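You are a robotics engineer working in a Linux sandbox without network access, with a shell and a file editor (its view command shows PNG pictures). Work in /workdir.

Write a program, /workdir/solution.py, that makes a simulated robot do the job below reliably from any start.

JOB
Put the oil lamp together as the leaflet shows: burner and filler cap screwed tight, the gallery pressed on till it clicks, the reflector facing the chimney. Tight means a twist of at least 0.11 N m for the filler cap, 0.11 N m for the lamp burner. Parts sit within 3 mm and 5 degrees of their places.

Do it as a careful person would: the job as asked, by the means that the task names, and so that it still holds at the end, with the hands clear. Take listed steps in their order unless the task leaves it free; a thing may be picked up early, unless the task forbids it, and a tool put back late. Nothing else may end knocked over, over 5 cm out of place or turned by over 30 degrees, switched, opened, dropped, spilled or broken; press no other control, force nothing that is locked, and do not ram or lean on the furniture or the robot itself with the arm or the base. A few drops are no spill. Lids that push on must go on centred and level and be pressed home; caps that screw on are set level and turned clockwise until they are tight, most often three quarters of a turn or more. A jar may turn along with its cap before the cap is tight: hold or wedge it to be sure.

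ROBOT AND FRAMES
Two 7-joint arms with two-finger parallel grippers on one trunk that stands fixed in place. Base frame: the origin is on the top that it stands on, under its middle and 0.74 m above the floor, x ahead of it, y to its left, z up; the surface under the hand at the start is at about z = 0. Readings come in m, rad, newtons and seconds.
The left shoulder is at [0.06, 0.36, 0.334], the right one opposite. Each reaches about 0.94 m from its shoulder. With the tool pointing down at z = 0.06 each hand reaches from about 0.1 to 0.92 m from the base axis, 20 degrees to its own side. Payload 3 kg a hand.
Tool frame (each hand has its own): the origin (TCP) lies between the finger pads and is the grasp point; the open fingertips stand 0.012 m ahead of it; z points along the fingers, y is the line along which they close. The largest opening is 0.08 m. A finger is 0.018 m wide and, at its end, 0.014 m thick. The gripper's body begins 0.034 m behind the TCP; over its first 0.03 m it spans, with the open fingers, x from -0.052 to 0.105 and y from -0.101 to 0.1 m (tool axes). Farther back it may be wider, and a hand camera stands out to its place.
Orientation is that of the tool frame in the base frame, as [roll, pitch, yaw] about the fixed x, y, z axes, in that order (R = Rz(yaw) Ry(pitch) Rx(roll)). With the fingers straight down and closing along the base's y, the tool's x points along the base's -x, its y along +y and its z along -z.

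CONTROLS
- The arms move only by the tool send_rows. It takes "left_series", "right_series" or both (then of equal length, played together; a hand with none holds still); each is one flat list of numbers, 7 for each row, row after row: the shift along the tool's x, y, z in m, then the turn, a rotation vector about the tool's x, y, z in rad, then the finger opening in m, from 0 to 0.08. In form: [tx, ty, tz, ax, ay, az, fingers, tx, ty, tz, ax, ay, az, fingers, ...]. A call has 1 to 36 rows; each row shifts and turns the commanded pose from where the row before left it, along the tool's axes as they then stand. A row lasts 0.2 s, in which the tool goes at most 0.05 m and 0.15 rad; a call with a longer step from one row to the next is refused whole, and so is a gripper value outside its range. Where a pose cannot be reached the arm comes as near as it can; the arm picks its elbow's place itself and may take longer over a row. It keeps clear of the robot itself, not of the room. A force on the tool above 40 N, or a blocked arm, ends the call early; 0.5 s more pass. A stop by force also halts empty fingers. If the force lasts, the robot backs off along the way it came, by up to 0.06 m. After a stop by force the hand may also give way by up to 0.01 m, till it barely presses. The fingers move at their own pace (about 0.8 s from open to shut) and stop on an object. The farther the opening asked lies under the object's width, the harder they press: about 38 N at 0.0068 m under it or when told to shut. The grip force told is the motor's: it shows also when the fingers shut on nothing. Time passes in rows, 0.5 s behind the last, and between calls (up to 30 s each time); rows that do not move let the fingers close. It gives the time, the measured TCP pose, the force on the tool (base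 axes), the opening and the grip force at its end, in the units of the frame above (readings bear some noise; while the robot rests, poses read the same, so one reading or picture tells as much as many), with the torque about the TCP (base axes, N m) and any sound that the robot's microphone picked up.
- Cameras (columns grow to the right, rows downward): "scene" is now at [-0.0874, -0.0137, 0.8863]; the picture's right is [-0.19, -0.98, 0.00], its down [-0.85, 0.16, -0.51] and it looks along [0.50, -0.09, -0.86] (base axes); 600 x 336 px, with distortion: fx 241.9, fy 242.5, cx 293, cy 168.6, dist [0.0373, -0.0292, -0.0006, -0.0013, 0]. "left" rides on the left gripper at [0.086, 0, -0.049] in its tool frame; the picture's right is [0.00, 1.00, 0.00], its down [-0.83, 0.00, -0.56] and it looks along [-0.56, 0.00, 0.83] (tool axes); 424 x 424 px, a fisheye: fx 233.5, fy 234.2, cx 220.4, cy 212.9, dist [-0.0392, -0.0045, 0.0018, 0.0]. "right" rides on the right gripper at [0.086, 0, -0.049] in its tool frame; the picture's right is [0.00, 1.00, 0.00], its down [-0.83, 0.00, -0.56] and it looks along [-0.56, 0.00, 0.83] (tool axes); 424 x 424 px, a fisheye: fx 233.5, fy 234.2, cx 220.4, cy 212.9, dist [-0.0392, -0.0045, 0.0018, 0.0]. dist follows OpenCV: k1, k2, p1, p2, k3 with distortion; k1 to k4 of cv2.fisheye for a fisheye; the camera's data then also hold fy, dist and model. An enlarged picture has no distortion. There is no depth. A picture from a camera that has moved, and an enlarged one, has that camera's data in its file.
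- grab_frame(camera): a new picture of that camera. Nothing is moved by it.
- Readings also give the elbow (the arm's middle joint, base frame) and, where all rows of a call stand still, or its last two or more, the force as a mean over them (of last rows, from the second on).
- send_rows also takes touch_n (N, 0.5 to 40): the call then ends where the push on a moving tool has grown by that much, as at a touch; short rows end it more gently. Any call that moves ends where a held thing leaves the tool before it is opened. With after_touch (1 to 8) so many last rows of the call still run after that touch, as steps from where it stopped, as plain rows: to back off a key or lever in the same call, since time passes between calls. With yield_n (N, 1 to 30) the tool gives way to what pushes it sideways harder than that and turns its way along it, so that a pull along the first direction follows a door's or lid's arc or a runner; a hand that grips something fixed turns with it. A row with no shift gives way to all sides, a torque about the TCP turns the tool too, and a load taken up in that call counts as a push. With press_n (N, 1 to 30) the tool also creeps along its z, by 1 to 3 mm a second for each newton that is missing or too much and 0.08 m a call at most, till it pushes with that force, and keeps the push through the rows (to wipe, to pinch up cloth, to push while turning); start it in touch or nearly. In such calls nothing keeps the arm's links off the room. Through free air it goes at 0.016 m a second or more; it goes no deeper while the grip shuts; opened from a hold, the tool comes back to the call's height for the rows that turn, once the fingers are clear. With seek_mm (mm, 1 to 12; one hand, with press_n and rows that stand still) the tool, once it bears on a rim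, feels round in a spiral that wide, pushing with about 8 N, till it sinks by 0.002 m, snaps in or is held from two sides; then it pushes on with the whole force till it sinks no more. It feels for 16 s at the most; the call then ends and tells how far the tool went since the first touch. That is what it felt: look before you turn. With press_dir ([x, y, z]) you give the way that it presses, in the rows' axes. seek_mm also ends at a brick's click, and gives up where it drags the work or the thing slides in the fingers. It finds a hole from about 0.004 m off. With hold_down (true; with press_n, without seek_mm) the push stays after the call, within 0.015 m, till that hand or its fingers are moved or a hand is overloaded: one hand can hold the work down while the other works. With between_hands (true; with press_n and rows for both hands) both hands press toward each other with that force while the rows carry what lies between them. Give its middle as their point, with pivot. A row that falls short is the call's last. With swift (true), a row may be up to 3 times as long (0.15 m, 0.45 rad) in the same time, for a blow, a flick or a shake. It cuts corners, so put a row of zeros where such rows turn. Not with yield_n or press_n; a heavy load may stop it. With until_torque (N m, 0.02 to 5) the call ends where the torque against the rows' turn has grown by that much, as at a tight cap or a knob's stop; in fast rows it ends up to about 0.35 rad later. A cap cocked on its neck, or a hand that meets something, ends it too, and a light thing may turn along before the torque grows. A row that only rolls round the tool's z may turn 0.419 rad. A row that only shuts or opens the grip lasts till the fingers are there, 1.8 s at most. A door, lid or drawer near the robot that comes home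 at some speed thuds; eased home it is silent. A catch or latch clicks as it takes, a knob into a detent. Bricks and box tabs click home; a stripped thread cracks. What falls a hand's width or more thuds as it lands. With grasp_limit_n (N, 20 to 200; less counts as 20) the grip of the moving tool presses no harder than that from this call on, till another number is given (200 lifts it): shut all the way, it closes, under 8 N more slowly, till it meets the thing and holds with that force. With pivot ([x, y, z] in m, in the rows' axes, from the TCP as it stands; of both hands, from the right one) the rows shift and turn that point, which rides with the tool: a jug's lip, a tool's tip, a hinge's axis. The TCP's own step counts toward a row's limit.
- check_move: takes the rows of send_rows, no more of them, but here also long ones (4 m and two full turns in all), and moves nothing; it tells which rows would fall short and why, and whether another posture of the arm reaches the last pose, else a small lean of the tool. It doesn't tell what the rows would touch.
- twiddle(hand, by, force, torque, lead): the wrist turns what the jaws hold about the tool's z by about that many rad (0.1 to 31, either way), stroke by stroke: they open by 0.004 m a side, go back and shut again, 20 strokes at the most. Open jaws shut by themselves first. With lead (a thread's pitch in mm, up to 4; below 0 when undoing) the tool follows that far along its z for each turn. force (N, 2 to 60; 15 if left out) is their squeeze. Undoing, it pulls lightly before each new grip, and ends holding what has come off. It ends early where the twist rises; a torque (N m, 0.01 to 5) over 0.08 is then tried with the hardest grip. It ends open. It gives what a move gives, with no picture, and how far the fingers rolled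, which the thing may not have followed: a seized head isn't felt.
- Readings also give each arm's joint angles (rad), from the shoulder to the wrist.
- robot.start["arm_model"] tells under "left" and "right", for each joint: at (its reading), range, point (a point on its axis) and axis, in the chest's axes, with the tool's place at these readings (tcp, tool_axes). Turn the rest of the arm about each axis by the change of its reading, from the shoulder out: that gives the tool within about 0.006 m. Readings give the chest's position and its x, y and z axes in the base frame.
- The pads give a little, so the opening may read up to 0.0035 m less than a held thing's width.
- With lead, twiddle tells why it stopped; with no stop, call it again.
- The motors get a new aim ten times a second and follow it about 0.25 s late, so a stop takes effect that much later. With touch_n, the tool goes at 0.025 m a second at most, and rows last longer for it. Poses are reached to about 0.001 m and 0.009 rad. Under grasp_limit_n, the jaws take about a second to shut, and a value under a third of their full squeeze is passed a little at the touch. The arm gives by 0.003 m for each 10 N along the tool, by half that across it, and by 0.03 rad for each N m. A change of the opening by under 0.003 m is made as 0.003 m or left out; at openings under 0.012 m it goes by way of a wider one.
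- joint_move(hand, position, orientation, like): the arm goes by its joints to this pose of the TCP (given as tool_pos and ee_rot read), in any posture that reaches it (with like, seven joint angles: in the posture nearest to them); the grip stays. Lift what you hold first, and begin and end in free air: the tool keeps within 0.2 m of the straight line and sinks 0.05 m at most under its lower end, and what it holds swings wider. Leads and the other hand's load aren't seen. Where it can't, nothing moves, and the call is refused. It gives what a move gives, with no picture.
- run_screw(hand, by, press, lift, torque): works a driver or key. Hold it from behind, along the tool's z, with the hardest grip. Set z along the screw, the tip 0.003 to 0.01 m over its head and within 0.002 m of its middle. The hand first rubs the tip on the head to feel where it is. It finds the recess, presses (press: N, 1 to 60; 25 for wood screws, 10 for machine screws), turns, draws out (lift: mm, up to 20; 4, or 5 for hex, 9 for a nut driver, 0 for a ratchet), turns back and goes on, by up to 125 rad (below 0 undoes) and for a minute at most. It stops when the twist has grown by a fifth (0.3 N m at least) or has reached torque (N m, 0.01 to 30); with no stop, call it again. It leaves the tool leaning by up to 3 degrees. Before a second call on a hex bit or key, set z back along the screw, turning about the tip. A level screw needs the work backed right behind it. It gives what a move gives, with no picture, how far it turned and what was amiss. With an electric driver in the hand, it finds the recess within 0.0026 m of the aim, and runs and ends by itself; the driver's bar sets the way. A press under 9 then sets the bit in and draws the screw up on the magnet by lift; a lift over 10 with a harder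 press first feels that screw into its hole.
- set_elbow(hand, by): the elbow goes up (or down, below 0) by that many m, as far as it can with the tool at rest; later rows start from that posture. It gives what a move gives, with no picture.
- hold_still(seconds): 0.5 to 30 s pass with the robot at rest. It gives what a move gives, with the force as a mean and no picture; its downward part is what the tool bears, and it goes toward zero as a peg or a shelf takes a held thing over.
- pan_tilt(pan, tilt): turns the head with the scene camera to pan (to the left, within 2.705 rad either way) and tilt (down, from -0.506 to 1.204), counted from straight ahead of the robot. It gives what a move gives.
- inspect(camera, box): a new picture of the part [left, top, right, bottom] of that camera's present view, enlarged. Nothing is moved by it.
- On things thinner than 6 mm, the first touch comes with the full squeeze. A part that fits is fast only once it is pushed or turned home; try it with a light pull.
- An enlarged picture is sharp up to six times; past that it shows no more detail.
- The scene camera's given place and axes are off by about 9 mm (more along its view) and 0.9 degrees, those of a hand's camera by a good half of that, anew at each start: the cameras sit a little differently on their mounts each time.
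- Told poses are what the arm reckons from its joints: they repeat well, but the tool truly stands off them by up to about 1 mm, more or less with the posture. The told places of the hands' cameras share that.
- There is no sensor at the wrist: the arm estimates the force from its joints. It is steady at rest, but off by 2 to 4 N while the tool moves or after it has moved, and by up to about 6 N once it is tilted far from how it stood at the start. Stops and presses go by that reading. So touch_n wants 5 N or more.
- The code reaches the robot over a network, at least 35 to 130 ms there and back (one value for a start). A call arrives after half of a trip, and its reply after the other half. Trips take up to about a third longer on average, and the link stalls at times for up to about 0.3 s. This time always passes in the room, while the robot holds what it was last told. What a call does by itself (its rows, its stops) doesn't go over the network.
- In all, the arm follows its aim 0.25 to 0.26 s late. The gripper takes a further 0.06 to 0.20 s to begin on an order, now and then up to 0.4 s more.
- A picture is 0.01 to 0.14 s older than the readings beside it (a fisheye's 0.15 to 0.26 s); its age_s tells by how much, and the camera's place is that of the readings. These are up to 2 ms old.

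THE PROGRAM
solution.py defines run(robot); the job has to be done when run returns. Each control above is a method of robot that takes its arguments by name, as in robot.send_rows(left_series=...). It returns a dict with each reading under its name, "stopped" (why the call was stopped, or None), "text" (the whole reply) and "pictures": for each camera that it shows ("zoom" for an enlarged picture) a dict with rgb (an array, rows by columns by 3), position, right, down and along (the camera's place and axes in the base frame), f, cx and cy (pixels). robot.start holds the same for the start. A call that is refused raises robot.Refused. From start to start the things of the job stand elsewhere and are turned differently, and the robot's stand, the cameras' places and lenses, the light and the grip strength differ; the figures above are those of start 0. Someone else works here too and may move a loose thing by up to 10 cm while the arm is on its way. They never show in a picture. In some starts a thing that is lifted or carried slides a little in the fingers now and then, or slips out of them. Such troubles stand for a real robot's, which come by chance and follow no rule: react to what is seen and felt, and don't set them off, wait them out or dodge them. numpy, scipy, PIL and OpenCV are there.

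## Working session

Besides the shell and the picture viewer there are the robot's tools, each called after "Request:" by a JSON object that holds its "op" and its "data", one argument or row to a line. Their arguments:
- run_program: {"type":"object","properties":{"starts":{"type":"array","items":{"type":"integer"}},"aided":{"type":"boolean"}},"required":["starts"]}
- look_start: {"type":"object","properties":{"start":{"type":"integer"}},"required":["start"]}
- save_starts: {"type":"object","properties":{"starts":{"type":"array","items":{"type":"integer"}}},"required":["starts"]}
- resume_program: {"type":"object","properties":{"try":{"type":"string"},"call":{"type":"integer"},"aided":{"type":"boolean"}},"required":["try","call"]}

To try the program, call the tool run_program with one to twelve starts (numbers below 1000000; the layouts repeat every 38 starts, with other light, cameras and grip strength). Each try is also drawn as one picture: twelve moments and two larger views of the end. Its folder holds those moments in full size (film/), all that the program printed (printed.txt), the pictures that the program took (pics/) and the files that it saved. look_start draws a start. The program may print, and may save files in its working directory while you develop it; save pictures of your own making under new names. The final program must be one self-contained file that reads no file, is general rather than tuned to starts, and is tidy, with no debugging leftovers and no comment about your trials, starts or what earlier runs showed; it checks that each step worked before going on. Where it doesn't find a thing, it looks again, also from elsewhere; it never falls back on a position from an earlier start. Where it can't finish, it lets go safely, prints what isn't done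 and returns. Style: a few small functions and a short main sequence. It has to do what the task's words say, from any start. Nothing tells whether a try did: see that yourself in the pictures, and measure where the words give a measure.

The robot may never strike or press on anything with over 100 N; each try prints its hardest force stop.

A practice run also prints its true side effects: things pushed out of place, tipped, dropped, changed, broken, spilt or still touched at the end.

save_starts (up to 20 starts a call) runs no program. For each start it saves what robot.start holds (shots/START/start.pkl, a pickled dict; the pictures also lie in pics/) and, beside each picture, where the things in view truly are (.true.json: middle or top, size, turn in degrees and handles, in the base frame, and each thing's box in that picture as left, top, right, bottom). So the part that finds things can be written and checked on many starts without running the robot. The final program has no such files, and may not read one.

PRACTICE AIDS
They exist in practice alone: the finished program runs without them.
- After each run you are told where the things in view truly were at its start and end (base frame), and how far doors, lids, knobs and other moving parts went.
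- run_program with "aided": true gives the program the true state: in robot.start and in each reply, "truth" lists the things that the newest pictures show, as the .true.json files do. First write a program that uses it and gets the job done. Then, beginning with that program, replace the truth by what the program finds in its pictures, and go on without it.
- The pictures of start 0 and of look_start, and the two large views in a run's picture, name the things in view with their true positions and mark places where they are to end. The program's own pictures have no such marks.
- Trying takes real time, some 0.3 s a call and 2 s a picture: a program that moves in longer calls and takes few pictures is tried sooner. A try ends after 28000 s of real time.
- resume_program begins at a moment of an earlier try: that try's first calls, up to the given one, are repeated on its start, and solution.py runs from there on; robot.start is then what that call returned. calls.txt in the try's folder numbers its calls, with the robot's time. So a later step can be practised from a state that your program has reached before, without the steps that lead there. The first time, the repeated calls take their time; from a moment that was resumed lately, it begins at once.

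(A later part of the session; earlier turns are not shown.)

```bash
cd /workdir; cat src/h_look.py src/i_find.py
```

```text
# ---------------------------------------------------------------- measuring with a hand's camera

SEEN = 0.42


def best_of(options):
    """Of (merit, ...) tuples, the one with the highest merit."""
    return max(options, key=lambda option: option[0], default=(0, None))


def corners_of(shape, place):
    return moved(place, shape.surface[::5])


def rests(shape):
    """Poses in which a thing may rest on the table, each with what speaks against it."""
    count = 96 if shape is LEAFLET else 24
    headings = spin("z", np.arange(count) * 2 * np.pi / count)
    if shape is REFLECTOR:
        attitudes = spin("x", np.outer((-1, 1), (np.pi / 2, np.pi / 2 + 0.2)).ravel())
        return [(place, 0.08) for attitude in attitudes for place in headings @ grounded(shape, attitude)]
    if shape not in ROUND:
        return [(place, 0) for place in headings]
    outline = np.vstack([solid.outline for solid in shape.solids])
    hull, found = ConvexHull(np.vstack([outline, outline * (-1, 1)])), [(np.eye(4), 0.3 * (shape in HOLDERS))]
    for (outward, up, offset), ends in zip(hull.equations, hull.points[hull.simplices]):
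        tilt = np.arctan2(outward, -up)
        if 1 < tilt < 2.2 and norm(ends[0] - ends[1]) > 8:
            found += [(place, 0.08) for place in headings @ pose((0, 0, -offset)) @ spin("y", tilt)]
    return found + [(grounded(shape, DOWN), 0.08)] * (shape in SMALL)


def grounded(shape, place):
    return raised(place, -moved(place, shape.surface)[:, 2].min())


def centred(shape, place, spot):
    """The pose shifted sideways so that the thing's middle is over the spot."""
    return pose((spot - moved(place, shape.middle)[0]) * (1, 1, 0)) @ place


def fit_resting(view, shape, guess, reach):
    """How well the picture bears out a thing that rests within `reach` of the guess, and its pose."""
    pivot = pose(moved(guess, shape.middle)[0] * (1, 1, 0))
    turn = 0 if abs(guess[2, 2]) > 0.9 and shape in ROUND else min(0.3, reach / shape.radius + 0.05)
    lean = 0.02 * (upright(guess) and shape is WICK)
    start = search(view, shape, guess, (reach, reach, 0, 0, 0, turn), pivot)
    place = refine([view], shape, start, (3, 3, 0.3, lean, lean, turn / 4), start @ inv(guess) @ pivot)
    return agreement(view, shape, place), place


def in_holder(shape, place):
    return shape in HOLDERS and upright(place)


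def fit_in_holder(view, shape, guess):
    """The same for a part that stands in its holder."""
    play = np.array((0, 1.5, 0, 0.025, 0, 0.04) if shape is REFLECTOR else (3, 3, 0, 0, 0, 0))
    view = view.around(view.project(corners_of(shape, guess)), 30)
    place = refine([view], shape, guess, play / 2 + (0.3, 0.3, 0.3, 0.005, 0.005, 0), start=search(view, shape, guess, play))
    return agreement(view, shape, place), place


def viewpoint(cell, arm, spot, offset, roll):
    """A clear posture with the tool pointing down at `offset` (in its own axes) from a spot, its last joint near `roll`."""
    obstacles = cell.obstacles(arm)
    for extra in (0, 60, 120):
        tools = pose(spot + (0, 0, extra)) @ spin("z", np.arange(18) * np.pi / 9) @ DOWN @ pose(offset)
        ways = ways_down(arm, tools, 0, arm.boxes()[len(ARM_BOXES):], obstacles)
        if ways and ways[0].cost < 1.5:
            break
    if not ways:
        raise Trouble("there is no clear place to look from")
    return min(ways, key=lambda way: way.cost + abs(way.hover[6] - roll)).hover


def calibrate_on_font(cell, arm):
    """Find how the hand's camera sits on its mount, by looking at the font from several sides."""
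    views, places = [], []
    locate(cell, FONT)
    for offset, roll in (((20, -60, -270), -2.6), ((-30, 60, -180), -1.3), ((-30, 60, -270), 0), ((20, -60, -180), 1.3)):
        cell.go(arm, viewpoint(cell, arm, cell.places[FONT][:3, 3], offset, roll))
        views.append(arm.look(corners_of(FONT, cell.places[FONT]), 35, cell.things(FONT)))
        start = search(views[-1], FONT, cell.places[FONT], (45, 45, 10, 0, 0, 0.15))
        places.append(refine(views[-1:], FONT, start, (3, 3, 3, 0.015, 0.015, 0.03)))
        log(views[-1], 'cal', FONT, places[-1])  # DBG
    correction, font = calibrate(views, FONT, places)
    print('cal', six(correction), six(font), [round(agreement(v, FONT, font), 2) for v in views])  # DBG
    if min(agreement(view, FONT, font) for view in views) < SEEN:
        cell.lose(FONT)
        raise Trouble("the font is not where it was seen")
    arm.correction = arm.correction @ correction
    cell.measured(FONT, font)


def examine(cell, shape):
    """Look at a part from three sides to tell how it has come to rest."""
    guess, views = cell.places[shape], []
    spot = moved(guess, shape.middle)[0]
    arm = cell.arm_for(spot)
    for roll in (-0.8, -2.4, 0.8):
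        cell.go(arm, viewpoint(cell, arm, spot, (0, 0, -60 - shape.radius), roll))
        views.append(arm.look(corners_of(shape, guess), 25, cell.things(shape)))
    fits = best_rest(views, shape, spot)
    print('  examine', [round(q, 2) for q, _ in fits], fits[0][1][:3, 2], moved(fits[0][1], shape.middle)[0], true(shape))  # DBG
    for v, (_, p) in zip(views, fits): log(v, 'exam', shape, p)  # DBG
    if np.median([quality for quality, _ in fits]) < SEEN + 0.08 * (shape in SMALL):
        cell.mirages.append((shape, guess))
        cell.lose(shape)
        raise Trouble("it is not where it was seen")
    may_lean = shape in HOLDERS
    cell.measured(shape, triangulate(views, shape, [place for _, place in fits]) if may_lean else best_of(fits)[1])
    if may_lean: print('  leans', cell.places[shape][:3, 2], moved(cell.places[shape], shape.middle)[0], [round(agreement(v, shape, cell.places[shape]), 2) for v in views])  # DBG
    cell.examined.add(shape)


def best_rest(views, shape, spot):
    """Of all the ways to rest near a spot, the one that explains the views best: its fit to each view."""
    coarse = [view.reduced(min(1, 250 / view.size[0])) for view in views]
    guesses = [centred(shape, rest, spot) for rest, _ in rests(shape)]
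    likely = [place for view in coarse[:2] for _, place in
              sorted((fit_resting(view, shape, guess, 12) for guess in guesses), key=lambda fit: -fit[0])[:5]]
    options = [[fit_resting(view, shape, guess, 8) for view in views] for guess in likely + guesses[::len(guesses) - 1]]
    return max(options, key=lambda fits: sum(evidence(view, shape, place) for view, (_, place) in zip(views, fits)))


def measure_loose(cell, arm, shape):
    """Measure a part that is to be picked up. True if it rests about where it was thought to."""
    guess, examined = cell.places[shape], shape in cell.examined
    view = arm.look(corners_of(shape, guess), 30, cell.things(shape))
    if shape is REFLECTOR and upright(guess):
        _, cell.places[BLOCK] = fit_resting(view, BLOCK, guess @ inv(HOLDERS[shape][1]), 20)
        quality, place = fit_in_holder(view, shape, cell.places[BLOCK] @ HOLDERS[shape][1])
        print('  block', round(_, 2), true(BLOCK))  # DBG
    else:
        quality, place = fit_resting(view, shape, guess, 28)
    print('  loose', six(place), six(inv(guess) @ place)[:2], round(quality, 2), true(shape))  # DBG
    log(view, 'loose', shape, place)  # DBG
    if examined and 0.25 < quality < SEEN:
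        return True
    if quality < SEEN + 0.13 * (shape in SMALL and not examined):
        if shape in cell.sightings:
            cell.mirages.append((shape, cell.sightings[shape]))
        cell.lose(shape)
        raise Trouble("it is not as it was seen")
    cell.measured(shape, place)
    return norm(corners_of(shape, place) - corners_of(shape, guess), axis=1).max() < 15


def measure_mouth(cell, arm, part):
    """Measure the lamp, first as a whole and then close to the part's seat, and return the close view."""
    lamp, guess, pivot = cell.lamp(part), cell.places[FONT], raised(cell.seat(part), part.entry)
    aim = part.shape.surface if part in cell.fitted else np.array([(0, 0, 10), (0, 0, part.entry)])
    hidden = [thing for thing in cell.things(FONT) if thing[0] in cell.places or thing[0] is part.shape]
    wide = arm.look(moved(cell.seat(part), aim), 130, hidden)
    places = [refine([wide], lamp, guess, (shift / 2, shift / 2, 0.3, 0, 0, turn), pivot,
                     search(wide, lamp, guess, (shift, shift, 0, 0, 0, 2 * turn), pivot))
              for shift, turn in ((5, 0.015), (30, 0.05))]
    quality, font = best_of((agreement(wide, lamp, place) - 0.05 * far, place) for far, place in enumerate(places))
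    print('  wide', *[(six(inv(pivot) @ p @ inv(guess) @ pivot)[[0, 1, 5]].round(1).tolist(), round(agreement(wide, lamp, p), 2)) for p in places], len(wide.edges(lamp, font)[0]))  # DBG
    log(wide, 'wide', lamp, font)  # DBG
    if quality < SEEN:
        cell.lose(FONT)
        raise Trouble("the lamp is not where it was seen")
    cell.places[FONT] = font
    if not close(font, guess, 12, 0.15):
        raise Trouble("the lamp has moved")
    near = arm.look(moved(cell.seat(part), aim), 25 if part in cell.fitted else 40, hidden)
    cell.places[FONT] = refine([wide, near], lamp, font, (1.5, 1.5, 0.3, 0, 0, 0.01), pivot)
    print('  near', six(inv(pivot) @ cell.places[FONT] @ inv(font) @ pivot)[[0, 1, 2, 5]], six(inv(pivot) @ refine([near], lamp, cell.places[FONT], (1.5, 1.5, 0.3, 0, 0, 0.01), pivot) @ inv(cell.places[FONT]) @ pivot)[[0, 1, 2, 5]], round(agreement(near, lamp, cell.places[FONT]), 2), len(near.edges(lamp, font)[0]))  # DBG
    log(near, 'close', lamp, cell.places[FONT])  # DBG
    near.screens += cell.things()
    return near


def measure_held(cell, arm, *more_views):
    """Measure how the part sits in the fingers, where it may have slid or tipped."""
    shape = arm.held.shape
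    view = arm.look(corners_of(shape, arm.tool @ arm.grip), 10, cell.things())
    guess = arm.tool @ arm.grip
    places = [refine([view, *more_views], shape, guess, (x / 2, 0.3, z / 2, 0.004, tilt / 2, 0.004), arm.tool,
                     search(view, shape, guess, (x, 0, z * (z > 1), 0, tilt * (tilt > 0.01), 0), arm.tool))
              for x, z, tilt in ((1.5, 0.8, 0.008), (3, 12, 0.008), (3, 12, 0.25))]
    merits = [agreement(view, shape, place) - 0.06 * freedom for freedom, place in enumerate(places)]
    place = places[np.argmax(merits)]
    print('  held', np.argmax(merits), *[(six(inv(arm.tool) @ p @ inv(guess) @ arm.tool)[[0, 1, 2, 4]].round(1).tolist(), round(agreement(view, shape, p), 2)) for p in places])  # DBG
    log(view, 'held', shape, place)  # DBG
    arm.grip = inv(arm.tool) @ place


def measure_foot(cell, arm, view):
    """Measure the bracket's slot and the held reflector's foot by themselves, since they fit closely."""
    font, slot, guess = cell.places[FONT], raised(cell.places[FONT] @ SLOT, 52), arm.tool @ arm.grip
    near = view.around(view.project(moved(slot, np.array([(-14, 0, 0), (14, 0, 0)]))), 40)
    start = search(near, FONT, font, (3, 3, 0, 0, 0, 0), slot)
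    cell.places[FONT] = refine([near], FONT, font, (2, 2, 0.2, 0, 0, 0), slot, start)
    log(near, 'slot', FONT, cell.places[FONT])  # DBG
    near = view.around(view.project(moved(guess, np.array([(-8, 0, 0), (8, 0, 0)]))), 60)
    start = search(near, REFLECTOR, guess, (0, 1.5, 0, 0, 0.05, 0), arm.tool)
    arm.grip = inv(arm.tool) @ refine([near], REFLECTOR, guess, (0, 1, 0, 0, 0.02, 0), arm.tool, start)
    log(near, 'foot', REFLECTOR, arm.tool @ arm.grip)  # DBG
    print('  foot', (inv(slot) @ raised(cell.places[FONT] @ SLOT, 52))[:3, 3], (inv(guess) @ arm.tool @ arm.grip)[:3, 3], round(agreement(near, REFLECTOR, arm.tool @ arm.grip), 2))  # DBG


def measure_fitted(cell, arm, part):
    """How high a part on the lamp stands above its seat; infinity if it does not show there."""
    view = measure_mouth(cell, arm, part)
    seat, play = cell.seat(part), 0.06 * (part.shape is REFLECTOR)
    start = search(view, part.shape, raised(seat, 5), (1.5, 1.5, 10, play, play, 0))
    lean = max(0.2 / part.shape.radius, play)
    place = refine([view], part.shape, seat, (0.3, 0.3, 5, lean, lean, play / 2), start=start)
    print('  fitted', six(inv(seat) @ place), round(agreement(view, part.shape, place), 2), true(part.shape))  # DBG
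    log(view, 'fitted', part.shape, place)  # DBG
    return (place - seat)[2, 3] if agreement(view, part.shape, place) > SEEN else np.inf


def height_on_lamp(cell, arm, part, limit):
    """The part's height above its seat. If it seems to be over the limit, look from other sides as well."""
    corners, heights = corners_of(part.shape, cell.seat(part)), []
    top = np.r_[corners.mean(0)[:2], corners[:, 2].max()]
    for roll in (None, -2.2, 0.8):
        if roll is not None:
            arm.rise_to(top[2] + 40)
            cell.go(arm, viewpoint(cell, arm, top, (0, 0, -50), roll))
        if roll is not None or norm(corners - arm.tool[:3, 3], axis=1).min() < 60:
            heights.append(measure_fitted(cell, arm, part))
            if heights[-1] < limit:
                return heights[-1]
    cell.fitted.remove(part)
    if np.isinf(min(heights)):
        raise Trouble("it is not on the lamp")
    cell.places[part.shape] = raised(cell.seat(part), min(heights))
    raise Trouble(f"it stands {min(heights):.0f} mm too high")
# ---------------------------------------------------------------- finding things

THINGS = (LEAFLET, FONT, BLOCK, REFLECTOR, RACK, WICK, CHIMNEY, BURNER, GALLERY, CAP, SIEVE, SPREADER)
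SPOTS = [np.array([x, y, 0.0]) for y in (0, 240, -240, 480, -480) for x in (130, 330, 530)]


def top_view(views, low, high):
    """Views from one spot, joined into one that looks straight down and shows a millimetre of the table per pixel."""
    eye, size = views[0].eye, (int(high[1] - low[1]), int(high[0] - low[0]))
    place, centre = pose(eye) @ spin("z", -np.pi / 2) @ spin("x", np.pi), (high - eye[:2])[::-1]

    def lens(focal, middle):
        return np.array([(focal, 0, middle[0]), (0, focal, middle[1]), (0, 0, 1)])
    total = 0
    for view in views:
        weight = np.outer(*map(np.hanning, view.size[::-1]))[..., None] * (view.focal / 500) ** 6
        warp = lens(eye[2], centre) @ place[:3, :3].T @ view.pose[:3, :3] @ inv(lens(view.focal, view.centre))
        total = total + cv2.warpPerspective(np.dstack([view.rgb * weight, weight]).astype(np.float32), warp, size)
    return View((total[..., :3] / (total[..., 3:] + 1e-12)).astype(np.uint8), eye[2], centre, place)


def colour_masks(rgb):
    """Which pixels have which colour, judged against the table's green."""
    logs = np.log(cv2.GaussianBlur(rgb.astype(np.float32), (0, 0), 1) + 6)
    tints = np.dstack([logs[..., ::2] - logs[..., 1:2], logs.mean(-1)])
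    table = tints[(tints[..., :2] < -0.12).all(-1)]
    red, blue, light = np.moveaxis(tints - (np.median(table, axis=0) if len(table) else 0), -1, 0)
    grey = (red > 0.1) & (blue > 0.7 * red) & (blue > 0.1) & (blue < 0.48)
    masks = {"paper": grey & (red > 0.18) & (light > 0.2), "red": (red > 0.9) & (blue > -0.2),
             "wood": (red > 0.3) & (red < 0.65) & (abs(blue + 0.1) < 0.2),
             "glass": (red < 0.18) & (blue > 0.08) & (blue > 1.4 * red + 0.01), "brass": blue < -0.33, "steel": grey}
    return {colour: cv2.morphologyEx((mask & rgb.any(-1)).astype(np.uint8), cv2.MORPH_OPEN, np.ones((3, 3)))
            for colour, mask in masks.items()}


def silhouette(view, solid, place):
    return cv2.convexHull(view.project(moved(place, solid.skin)).astype(np.float32))


def centroid(outline):
    moments = cv2.moments(outline)
    return np.array([moments["m10"], moments["m01"]]) / moments["m00"]


def overlap(a, b):
    shared = cv2.intersectConvexConvex(a, b)[0]
    return shared / (cv2.contourArea(a) + cv2.contourArea(b) - shared)


def fit_patch(view, shape, patch):
    """The merit and the pose of the shape that best explains a patch of its colour."""
    body, guesses = shape.solids[0], []
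    for place, doubt in rests(shape):
        level = moved(place, shape.middle)[0, 2]
        for _ in range(2):
            here, there = (view.on_level(centroid(outline), level) for outline in (silhouette(view, body, place), patch))
            place = pose(there - here) @ place
        guesses.append((overlap(silhouette(view, body, place), patch) - doubt, place))
    guesses = sorted(guesses, key=lambda guess: -guess[0])[:24 if shape in (FONT, SIEVE, REFLECTOR) else 6]
    view = view.around(patch[:, 0], 130 if shape is REFLECTOR else 60).reduced(120 / shape.radius)
    return best_of((share + quality, place) for share, guess in guesses if share > 0.4
                   for quality, place in [fit_resting(view, shape, guess, 5 + shape.radius * max(0.07, 0.9 - share))])


def patches_of(cell, view, mask, colour):
    """Outlines of the patches in a colour's mask that no known thing explains."""
    for shape, place in cell.things():
        for solid in shape.solids:
            if solid.colour == colour or solid.colour not in ("wood", "glass", "brass"):
                outline = silhouette(view, solid, place).astype(np.int32)
                cv2.polylines(cv2.fillConvexPoly(mask, outline, 0), [outline], True, 0, 9)
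    contours, _ = cv2.findContours(mask, cv2.RETR_LIST, cv2.CHAIN_APPROX_SIMPLE)
    return [cv2.convexHull(contour).astype(np.float32) for contour in contours if cv2.contourArea(contour, True) < -50]


def plausible(cell, shape, place):
    """Whether a thing can rest there: on the table, beside the font and the robot, and not where it was sought in vain."""
    spot = moved(place, shape.middle)[0, :2]
    in_font = FONT in cell.places and norm(spot - cell.places[FONT][:2, 3]) < 75
    in_robot = (cdist(corners_of(shape, place), FIXTURES[:, :3]) < FIXTURES[:, 3] - 40).any()
    return (-20 < spot[0] < 730 and abs(spot[1]) < 640 and not in_font and not in_robot
            and not any(thing is shape and norm((where - place)[:2, 3]) < 12 for thing, where in cell.mirages))


def find_in_holders(cell, view, record):
    """Look for missing parts in their holders, which look alike from both ends."""
    for shape, (holder, slot) in HOLDERS.items():
        if shape in cell.missing() and holder in cell.places:
            fits = [fit_in_holder(view, shape, cell.places[holder] @ spin("z", turn) @ slot) for turn in (0, np.pi)]
            quality, place = best_of(fits)
            STATE['other'] = min(fits[0][0], fits[1][0]); found_hook(view, shape, place, quality, quality > SEEN)  # DBG
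            if quality > SEEN and abs(fits[0][0] - fits[1][0]) > 0.12:
                record(shape, place)


def find_things(cell, view, record):
    """Search a top view for the things that are missing, colour by colour, and record where each one is."""
    for colour, mask in colour_masks(view.rgb).items():
        view.screens = cell.things()
        patches = patches_of(cell, view, mask, colour)
        fits = [(*fit_patch(view, shape, patch), shape, index) for index, patch in enumerate(patches)
                for shape in cell.missing() if shape.solids[0].colour == colour
                and (shape is not REFLECTOR or shape in cell.lost) and 0.1 < cv2.contourArea(patch) / shape.radius ** 2 < 8]
        for merit, place, shape, index in sorted(fits, key=lambda fit: -fit[0]):
            found_hook(view, shape, place, merit, merit > 0.85 and patches[index] is not None and shape not in cell.places)  # DBG
            free = patches[index] is not None and shape not in cell.places
            if free and merit > 1 + min(shape.radius / 1000, 0.15) and plausible(cell, shape, place):
                record(shape, place)
                patches[index] = None
        if colour == "wood":
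            view.screens = cell.things()
            find_in_holders(cell, view, record)


def survey(cell):
    """Move both hands out of the way and find what the head's camera shows."""
    robot = cell.robot
    for arm in sorted(cell.arms, key=lambda arm: arm.side * arm.tool[1, 3]):
        cell.travel(arm, READY)
    robot.pan_tilt(pan=0, tilt=1.15)
    picture = robot.grab_frame(camera="scene")["pictures"]["scene"]
    whole, half = view_of(picture), picture["f"] * np.array([0.28, 0.157])
    middles = whole.project(np.array([(x, y, 0) for x in (110, 320, 550, 880) for y in (390, 10, -370)]))
    boxes = np.c_[middles - half, middles + half].clip(0, np.tile(whole.size, 2)).astype(int).tolist()
    tiles = [view_of(robot.inspect(camera="scene", box=box_)["pictures"]["zoom"]) for box_ in boxes]
    for v in [whole] + tiles: log(v, 'A')  # DBG
    find_things(cell, top_view([whole, *tiles], np.array([-40, -700]), np.array([1250, 700])), cell.sighted)


def look_down(cell, spot, roll):
    """Find what a hand's camera shows from high above a spot on the table."""
    arm = cell.arm_for(spot)
    cell.go(arm, viewpoint(cell, arm, spot, (0, 0, -330), roll))
    view = arm.look(spot, 190)
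    log(view, 'hand')  # DBG
    find_things(cell, top_view([view], spot[:2] - 260, spot[:2] + 260), cell.measured)


def locate(cell, *wanted):
    """Look for missing things: where they were last, then with the head's camera, then all over the table.

    A part that was lost or hard to find may lie any way up, so it is examined."""
    last = [cell.lost[shape][:3, 3] * (1, 1, 0) for shape in cell.missing() if shape in wanted and shape in cell.lost]
    for roll in (-2.2, 0.8):
        for spot in [*last, None, *SPOTS]:
            missing = cell.missing()
            if not set(wanted) & set(missing):
                return
            print('  locate', [KEY[s] for s in cell.missing()], spot, STATE.get('clock'))  # DBG
            with suppress(Trouble):
                survey(cell) if spot is None else look_down(cell, spot, roll)
            for shape in [part.shape for part in PARTS if part.shape in missing and part.shape in cell.places]:
                if (spot is not None or shape in cell.lost) and not in_holder(shape, cell.places[shape]):
                    with suppress(Trouble):
                        examine(cell, shape)
        cell.mirages.clear()
    raise Trouble("it is nowhere to be seen")
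```

```bash
cd /workdir; cat src/a_head.py src/e_parts.py src/f_robot.py src/g_cell.py
```

```text
"""Put the oil lamp together as its leaflet shows.

Lengths are in millimetres and angles in radians; a pose is a 4 x 4 matrix in the base frame.
Things are found by colour and then measured by fitting the edges of their shapes to pictures.
"""
from contextlib import suppress
from copy import copy
from dataclasses import dataclass, replace
from functools import cached_property
from itertools import islice, product

import cv2
import numpy as np
from numpy.linalg import inv, norm
from scipy.ndimage import gaussian_filter1d, map_coordinates
from scipy.sparse.csgraph import dijkstra
from scipy.spatial import ConvexHull
from scipy.spatial.distance import cdist
from scipy.spatial.transform import Rotation


class Trouble(Exception):
    """A step did not go as meant."""


# ---------------------------------------------------------------- poses

UP = np.array([0, 0, 1.0])


def pose(shift=(0, 0, 0), turn=(0, 0, 0)):
    """Pose, or stack of poses, from a shift and a rotation vector."""
    shift, turn = np.broadcast_arrays(np.asarray(shift, float), np.asarray(turn, float))
    result = np.tile(np.eye(4), shift.shape[:-1] + (1, 1))
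    matrices = Rotation.from_rotvec(turn.reshape(-1, 3).copy()).as_matrix()
    result[..., :3, :3] = matrices.reshape(shift.shape + (3,))
    result[..., :3, 3] = shift
    return result


def spin(axis, angle):
    """Turn about the x, y or z axis."""
    return pose(turn=np.multiply.outer(angle, np.eye(3)["xyz".index(axis)]))


def raised(frame, height):
    return pose(height * UP) @ frame


def moved(frame, points):
    return points @ frame[..., :3, :3].swapaxes(-1, -2) + frame[..., None, :3, 3]


def nudged(start, pivot, change):
    """`start` after a shift and turn (six numbers) given in the frame `pivot`."""
    return pivot @ pose(change[..., :3], change[..., 3:]) @ inv(pivot) @ start


def rotation_vector(frame):
    return Rotation.from_matrix(frame[:3, :3]).as_rotvec()


def heading(frame):
    return np.arctan2(frame[1, 0], frame[0, 0])


def upright(frame):
    return frame[2, 2] > 0.9


def close(a, b, distance, angle):
    return norm((a - b)[:3, 3]) < distance and norm(rotation_vector(inv(a) @ b)) < angle


def along_polyline(corners, step):
    """Evenly spread points on a polyline, and its direction at each."""
    points, directions = [], []
    for a, b in zip(corners[:-1], corners[1:]):
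        count = int(np.ceil(norm(b - a) / step))
        points.append(a + np.outer((np.arange(count) + 0.5) / count, b - a))
        directions.append(np.tile((b - a) / norm(b - a), (count, 1)))
    return np.vstack(points), np.vstack(directions)


# ---------------------------------------------------------------- the parts

@dataclass(eq=False)
class Part:
    """`seat` is its place on the font, which it nears from `entry` above; it stands up to `rest` higher until it
    is fastened. The fingers, opened by `room` more, take it where it is `width` wide and stay above its height
    `floor`. With the tool drawn back by `lookout`, its camera sees both the part and the mouth.
    The opening at a good grip is within `slack` of the width."""
    name: str
    shape: Shape
    seat: np.ndarray
    entry: float
    width: float
    floor: float
    fastening: str = ""
    rest: float = 0
    lookout: float = 35
    room: float = 22
    slack: float = 3.5

    def grips(self):
        """Poses of the tool in the part's frame, each with what speaks against it; the plainest first.

        The tool may lean about the line between the pads, and take a thin part with its very tips."""
        if self.shape is REFLECTOR:
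            leans = [(-0.9, 0), (-1.05, 0), (-0.75, 0.2), (-1.2, 0.8), (0.9, 1.2), (0.75, 1.2), (1.05, 2), (1.2, 3)]
            return [(penalty, DISC @ spin("z", flip) @ spin("y", lean) @ pose((0, 0, 41)) @ DOWN)
                    for lean, penalty in leans for flip in (0, np.pi)]
        found = [(1.2 * (lean > 0) + 4.2 * lean + (9 - depth) / 4,
                  raised(spin("y", sign * lean), self.floor + depth * np.cos(lean) + 9 * np.sin(lean))
                  @ pose((0, 0, 12 - depth)) @ DOWN)
                 for lean in (0, 0.3, 0.6, 0.8, 0.95, 1.1, 1.25, 1.4, 1.57)
                 for sign in ((-1, 1) if lean else (1,)) for depth in ((9, 5) if lean > 0.7 else (9,))]
        return sorted(found, key=lambda grip: grip[0])

    def turns(self):
        """The turns about its axis that leave it looking the same."""
        return spin("z", np.zeros(1) if self.shape is REFLECTOR else np.arange(48) * np.pi / 24)


SMALL = (SIEVE, CAP, BURNER, SPREADER)
ROUND = (*SMALL, WICK, GALLERY, CHIMNEY)
HOLDERS = {REFLECTOR: (BLOCK, pose((0, 0, 4))), WICK: (RACK, pose((-70, 0, 4)))}
PARTS = [
    Part("filler sieve", SIEVE, raised(NECK, 64.6), 13, 22, 14),
    Part("filler cap", CAP, raised(NECK, 65.6), 21, 32, 12, "screw", 6),
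    Part("wick", WICK, pose((0, 0, 30)), 82, 19, 64),
    Part("burner", BURNER, pose((0, 0, 62.6)), 50, 32, 30, "screw", 6.5),
    Part("flame spreader", SPREADER, pose((0, 0, 98)), 14, 18, 15.5),
    Part("gallery", GALLERY, pose((0, 0, 88.6)), 38, 58, 2.5, "click", 4),
    Part("chimney", CHIMNEY, pose((0, 0, 93.6)), 33, 42, 126),
    Part("reflector", REFLECTOR, raised(SLOT, 18), 34, 4.4, 0, rest=6, lookout=12, slack=2.4)]


# ---------------------------------------------------------------- driving an arm

class Arm:
    """One arm with its gripper and camera.

    `grip` is the pose of the `held` part in the tool's frame, and `origin` the place that it was taken from.
    Where a part slips out is noted in `lost`."""

    def __init__(self, robot, name, side, lost):
        self.robot, self.name, self.side, self.lost = robot, name, side, lost
        self.lens = robot.start["pictures"][name]
        self.correction = np.eye(4)
        self.held = self.grip = self.origin = None
        self.opening, self.heard, self.failures = 80, "", []
        self.bias, self.looks = np.zeros(3), 0
        self.read(robot.start)

    def read(self, reply):
        position, angles, self.joints, width = (
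            np.array(reply[f"{self.name}_{key}"]) for key in ("tool_pos", "ee_rot", "joint angles", "width"))
        self.force, self.torque = np.array(reply[self.name + '_wrist_force']), np.array(reply[self.name + '_ft_torque'])  # DBG
        self.told = 1000 * position
        self.tool = pose(self.told + self.bias, Rotation.from_euler("xyz", angles).as_rotvec())
        self.width, self.stopped, self.settled = 1000 * width, reply.get("stopped"), False
        self.heard += str(reply.get("heard") or "")
        note(self, reply)  # DBG
        if self.held is not None and self.width < self.held.width / 2:
            place = self.tool @ self.grip
            self.lost[self.held.shape], self.held = raised(place, -place[2, 3]), None
            raise Trouble("it has slipped from the fingers")

    def boxes(self):
        """The arm, its fingers and what they hold, as rounded boxes."""
        load = [] if self.held is None else [(self.grip, *corners, 0) for corners in self.held.shape.bounds]
        return ARM_BOXES + finger_boxes(self.width, self.width) + load

    def doubt(self, joints):
        """What speaks against postures because the arm failed to reach ones like them."""
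        return sum(4 * np.exp(-((joints - failed) ** 2).sum(-1)) for failed in self.failures)

    def series(self, poses):
        """Rows that lead to each pose in turn from where the tool stands."""
        steps = [inv(a) @ b for a, b in zip([self.tool, *poses], poses)]
        rows = [(*step[:3, 3] / 1000, *rotation_vector(step), self.opening / 1000) for step in steps]
        return {f"{self.name}_series": np.ravel(rows).tolist()}

    def reaches(self, goal):
        return "no clear posture" not in self.robot.check_move(**self.series([goal]))["text"]

    def follow(self, poses, **options):
        """Go through the poses. True if the tool came to the last one without being stopped."""
        self.read(self.robot.send_rows(**self.series(poses), **options))
        arrived = not self.stopped and "press_n" not in options and close(self.tool, poses[-1], 3, 0.03)
        if arrived:
            self.tool = poses[-1]
        return arrived

    def glide(self, goal, step=25, **options):
        """Go straight to a nearby pose."""
        shift, turn = goal[:3, 3] - self.tool[:3, 3], rotation_vector(inv(self.tool) @ goal)
        shares = np.linspace(0, 1, min(int(max(norm(shift) / step, norm(turn) / 0.12)), 35) + 2)[1:, None]
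        return self.follow(pose(shares * shift) @ self.tool @ pose(turn=shares * turn), **options)

    def rise_to(self, level, step=12):
        self.glide(raised(self.tool, max(1, level - self.tool[2, 3])), step)

    def swing(self, goal, halvings=4):
        """Go to a posture by the joints, in shorter stages where the robot declines a long one."""
        path = link_frames(np.linspace(self.joints, goal, 9), self.side)[TOOL]
        tips, tool, done = path[:, :3, 3], path[-1], False
        bulge = norm(tips - np.linspace(tips[0], tips[-1], 9), axis=1).max()
        if bulge < 130 and tips[:, 2].min() > tips[[0, -1], 2].min() - 30:
            with suppress(self.robot.Refused):
                self.read(self.robot.joint_move(
                    hand=self.name, position=(tool[:3, 3] / 1000).tolist(), like=goal.tolist(),
                    orientation=Rotation.from_matrix(tool[:3, :3]).as_euler("xyz").tolist()))
                done = True
            if not done: print('  REFUSED', self.name, goal, tool[:3, 3])  # DBG
        if not done and halvings and abs(goal - self.joints).max() > 0.3:
            self.swing((self.joints + goal) / 2, halvings - 1)
            self.swing(goal, halvings - 1)
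        elif not done:
            self.glide(tool)
        if self.stopped or not close(self.tool, tool, 8, 0.15):
            self.failures.append(goal)
            raise Trouble(self.stopped or "the arm does not get there")

    def roll(self, angle, **options):
        """Turn about the tool's own axis."""
        self.follow(self.tool @ spin("z", np.linspace(0, angle, int(abs(angle) / 0.4) + 2)[1:]), **options)

    def press_down(self, force, rows, **options):
        self.follow([self.tool] * rows, press_n=force, press_dir=(-self.tool[2, :3]).tolist(), **options)

    def set_fingers(self, opening, **options):
        self.opening = min(opening, 80)
        self.follow([self.tool], **options)

    def let_go(self):
        self.held, width = None, self.held.width
        self.set_fingers(width + 8)

    def look(self, points, margin, screens=()):
        """An enlarged view of these points and a margin around them."""
        if not self.settled:
            self.read(self.robot.hold_still(seconds=0.5))
        local = moved(inv(self.tool @ CAMERA @ self.correction), np.atleast_2d(points))
        aside = norm(local[:, :2], axis=1) + 1e-9
        angle = np.arctan2(aside, local[:, 2])
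        scale = self.lens["f"] * angle * (1 + self.lens["dist"][0] * angle ** 2 + self.lens["dist"][1] * angle ** 4)
        pixels = local[:, :2] * (scale / aside)[:, None] + (self.lens["cx"], self.lens["cy"])
        limit = len(self.lens["rgb"])
        half = np.clip(np.ptp(pixels, axis=0).max() / 2 + margin * self.lens["f"] / norm(local, axis=1).mean(), 32, limit / 2)
        middle = np.clip((pixels.min(0) + pixels.max(0)) / 2, half, limit - half)
        box_ = np.r_[middle - half, middle + half].round().astype(int).tolist()
        picture = self.robot.inspect(camera=self.name, box=box_)["pictures"]["zoom"]
        self.tool, self.settled, self.looks = camera_pose(picture) @ inv(CAMERA), True, self.looks + 1
        self.bias += (self.tool[:3, 3] - self.told - self.bias) / self.looks
        hand = Shape(*[box(*zip(low, high), "robot") for _, low, high, _ in [PALM, *finger_boxes(self.width, self.width)]])
        load = [] if self.held is None else [(self.held.shape, self.tool @ self.grip)]
        return view_of(picture, self.correction, [*screens, *load, (hand, self.tool)])


# ---------------------------------------------------------------- the robot among the things

READY = np.array([0.39, 0, 0, 1.7, 0, 1.4, 0.39])
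PARKED = np.array([-1.2, -0.25, 0, 0.95, 0, 2.6, -0.2])


def stations(arm, goal):
    """Postures that a route may pass: its two ends, the same lifted, and a scatter between them and READY."""
    ends, random = [arm.joints, goal], np.random.default_rng(len(arm.failures))
    lifted = [nearest_posture(raised(link_frames(end, arm.side)[TOOL], height), arm.side, end)
              for end in ends for height in (50, 110, 180, 260)]
    scatter = random.dirichlet([0.5] * 3, 150) @ [*ends, READY] + random.normal(size=(150, 7)) * random.random((150, 1)) / 2
    inside = ((scatter > LIMITS[:, 0] + 0.1) & (scatter < LIMITS[:, 1] - 0.1)).all(1)
    return np.array([*ends, *[joints for joints in lifted if joints is not None], *scatter[inside]])


def route(arm, goal, obstacles):
    """The stations on the shortest high and clear path. A link is checked only once it lies on the best path."""
    nodes, boxes = stations(arm, goal), arm.boxes()
    gaps = gap(link_frames(nodes, arm.side), boxes, obstacles)
    nodes = np.vstack([nodes[:2], nodes[2:][gaps[2:] > 8]])
    tips = link_frames(nodes, arm.side)[TOOL, :, :3, 3]
    low, doubt = np.clip((260 - tips[:, 2]) / 150, 0, 1), arm.doubt(nodes) + strain(nodes) / 8
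    strides = (abs(nodes[:, None] - nodes) / (1, 1, 1, 1, 2, 2, 4)).max(2)
    costs = 0.5 + strides + (low[:, None] + low) * norm(tips[:, None, :2] - tips[:, :2], axis=2) / 100 + doubt[:, None] + doubt
    checked = np.zeros(costs.shape, bool)
    for _ in range(1000):
        totals, onward = dijkstra(costs * np.where(checked, 1, 1.3), indices=1, return_predecessors=True)
        if totals[0] > 1e6:
            break
        path = [0]
        while path[-1] != 1:
            path.append(onward[path[-1]])
        unchecked = [(a, b) for a, b in zip(path, path[1:]) if not checked[a, b]]
        if not unchecked:
            if _ > 60: print('    route', _, path, round(totals[0], 1), gaps[:2].round())  # DBG
            return nodes[path[1:]]
        a, b = unchecked[0]
        steps = np.linspace(nodes[a], nodes[b], int(strides[a, b] / 0.04) + 3)
        frames = link_frames(steps, arm.side)
        room, dips = gap(frames, boxes, obstacles), frames[TOOL, :, 2, 3].min() < min(*tips[[a, b], 2], 230) - 30
        needed = (gaps[:2] - 2 + 15 * abs(steps[:, None] - nodes[:2]).max(2)).min(1).clip(max=3)
        costs[a, b] = costs[b, a] = costs[a, b] + 1e6 * (dips or (room < needed).any()) + np.exp((8 - room.clip(0)) / 8).sum()
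        checked[a, b] = checked[b, a] = True
    raise Trouble("there is no clear route")


class Cell:
    """Both arms, the poses of the things on the table by their shapes, and the parts that are on the lamp.

    `lost` holds the last known poses of things that have to be found again, `examined` the parts that have been
    looked at from several sides where they rest, and `mirages` the sightings that a closer look did not bear out."""

    def __init__(self, robot):
        self.robot = robot
        self.places, self.lost, self.examined, self.fitted = {POST: np.eye(4)}, {}, set(), []
        self.arms = [Arm(robot, "left", 1, self.lost), Arm(robot, "right", -1, self.lost)]
        self.sightings, self.errors, self.mirages = {}, [], []

    def sighted(self, shape, place):
        """Note where the head's camera shows a thing, allowing for that camera's errors found so far."""
        self.sightings[shape] = place
        weights = [1 / (norm(spot - place[:2, 3]) ** 2 + 1) for spot, _ in self.errors]
        error = np.average([error for _, error in self.errors], 0, weights) if weights else (0, 0)
        self.places[shape] = pose((*error, 0)) @ place

    def measured(self, shape, place):
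        """Note where a hand's camera shows a thing."""
        sighting = self.sightings.pop(shape, None)
        if sighting is not None and shape in self.places and norm((place - self.places[shape])[:2, 3]) < (15 if self.errors else 40):
            self.errors.append((sighting[:2, 3], (place - sighting)[:2, 3]))
        self.places[shape] = place
        for thing in self.sightings.items():
            self.sighted(*thing)

    def lose(self, shape):
        """Note that a thing is not where it was, and that its holder may have gone with it."""
        self.examined.discard(shape)
        for thing in {shape, *HOLDERS.get(shape, ())[:1]} & set(self.places):
            self.lost[thing] = self.places.pop(thing)
            self.sightings.pop(thing, None)

    def missing(self):
        used = [part.shape for part in self.fitted + [arm.held for arm in self.arms] if part]
        return [shape for shape in THINGS if shape not in self.places and shape not in used]

    def seat(self, part):
        return self.places[FONT] @ part.seat

    def things(self, without=None):
        on_lamp = [(part.shape, self.seat(part)) for part in self.fitted if FONT in self.places]
        return [thing for thing in [*self.places.items(), *on_lamp] if thing[0] is not without]

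    def lamp(self, without=None):
        """The font and the parts on it, as one shape."""
        shape = FONT
        for part in self.fitted:
            shape = shape if part is without else shape.plus(part.shape, part.seat)
        return shape

    def obstacles(self, arm, without=None, other=PARKED):
        """What this arm has to keep clear of while the other arm is in the posture `other`."""
        margin = 5 if self.errors else 25
        lost = [(self.lamp() if shape is FONT else shape, self.lost[shape]) for shape in self.missing() if shape in self.lost]
        load = [(holder.held.shape, link_frames(other, holder.side)[TOOL] @ holder.grip) for holder in [self.other(arm)]
                if holder.held is not None and holder.held.shape is not without]
        things = [balls(moved(place, shape.surface), margin * (shape in self.sightings))
                  for shape, place in self.things(without) + lost + load]
        return np.vstack([*things, FIXTURES, arm_balls(other, -arm.side) + (0, 0, 0, 20)])

    def other(self, arm):
        return self.arms[arm is self.arms[0]]

    def arm_for(self, spot):
        """The arm that is best placed to look at a spot."""
        return min(self.arms, key=lambda arm: (arm.held is not None, -arm.side * spot[1] + 200 * self.parked(arm)))

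    def travel(self, arm, goal):
        if abs(arm.joints - goal).max() > 0.02:
            try:
                for joints in route(arm, goal, self.obstacles(arm, other=self.other(arm).joints)):
                    arm.swing(joints)
            except Trouble:
                arm.failures.append(goal)
                raise

    @staticmethod
    def parked(arm):
        return abs(arm.joints - PARKED).max() < 0.3

    def park(self, arm):
        if not self.parked(arm):
            self.travel(arm, PARKED)

    def go(self, arm, goal):
        self.park(self.other(arm))
        self.travel(arm, goal)


@dataclass(eq=False)
class Way:
    """A clear approach: straight to the pose `tool` from the posture `hover`, which lies off it by `lift`."""
    cost: float
    arm: Arm
    tool: np.ndarray
    lift: np.ndarray
    hover: np.ndarray

    def possible(self):
        """Whether the robot itself finds postures for both ends, and nothing like it has failed."""
        return self.arm.doubt(self.hover) < 2 and all(map(self.arm.reaches, (self.tool, pose(self.lift) @ self.tool)))


def approach(arm, tool, lift, fingers, obstacles):
    """The way to a tool pose, or None if it is out of reach or not clear."""
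    low = nearest_posture(tool, arm.side)
    hover = None if low is None else nearest_posture(pose(lift) @ tool, arm.side, low)
    if hover is None or abs(hover - low).max() > 0.8 or arm.doubt(hover) > 6:
        return None
    frames = link_frames(np.linspace(low, hover, 5), arm.side)
    tight = gap(frames, fingers, obstacles).min()
    room = gap(frames, ARM_BOXES, obstacles).min() if tight > 0.5 else 0
    if room > 3:
        cost = max(strain(low), strain(hover)) + 3 * np.exp(-room / 8) + np.exp(-tight / 3) + arm.doubt(hover)
        return Way(cost, arm, tool, lift, hover)


def ways_down(arm, tools, height, fingers, obstacles):
    """The clear ways straight down to these tool poses, the easiest first."""
    return easiest_first(approach(arm, tool, height * UP, fingers, obstacles) for tool in tools)


def easiest_first(ways):
    return sorted(filter(None, ways), key=lambda way: way.cost)


def likeliest(ways):
    """The first way that the robot confirms, or else the easiest one; None if there are none."""
    return next(filter(Way.possible, ways[:12]), ways[0] if ways else None)
```

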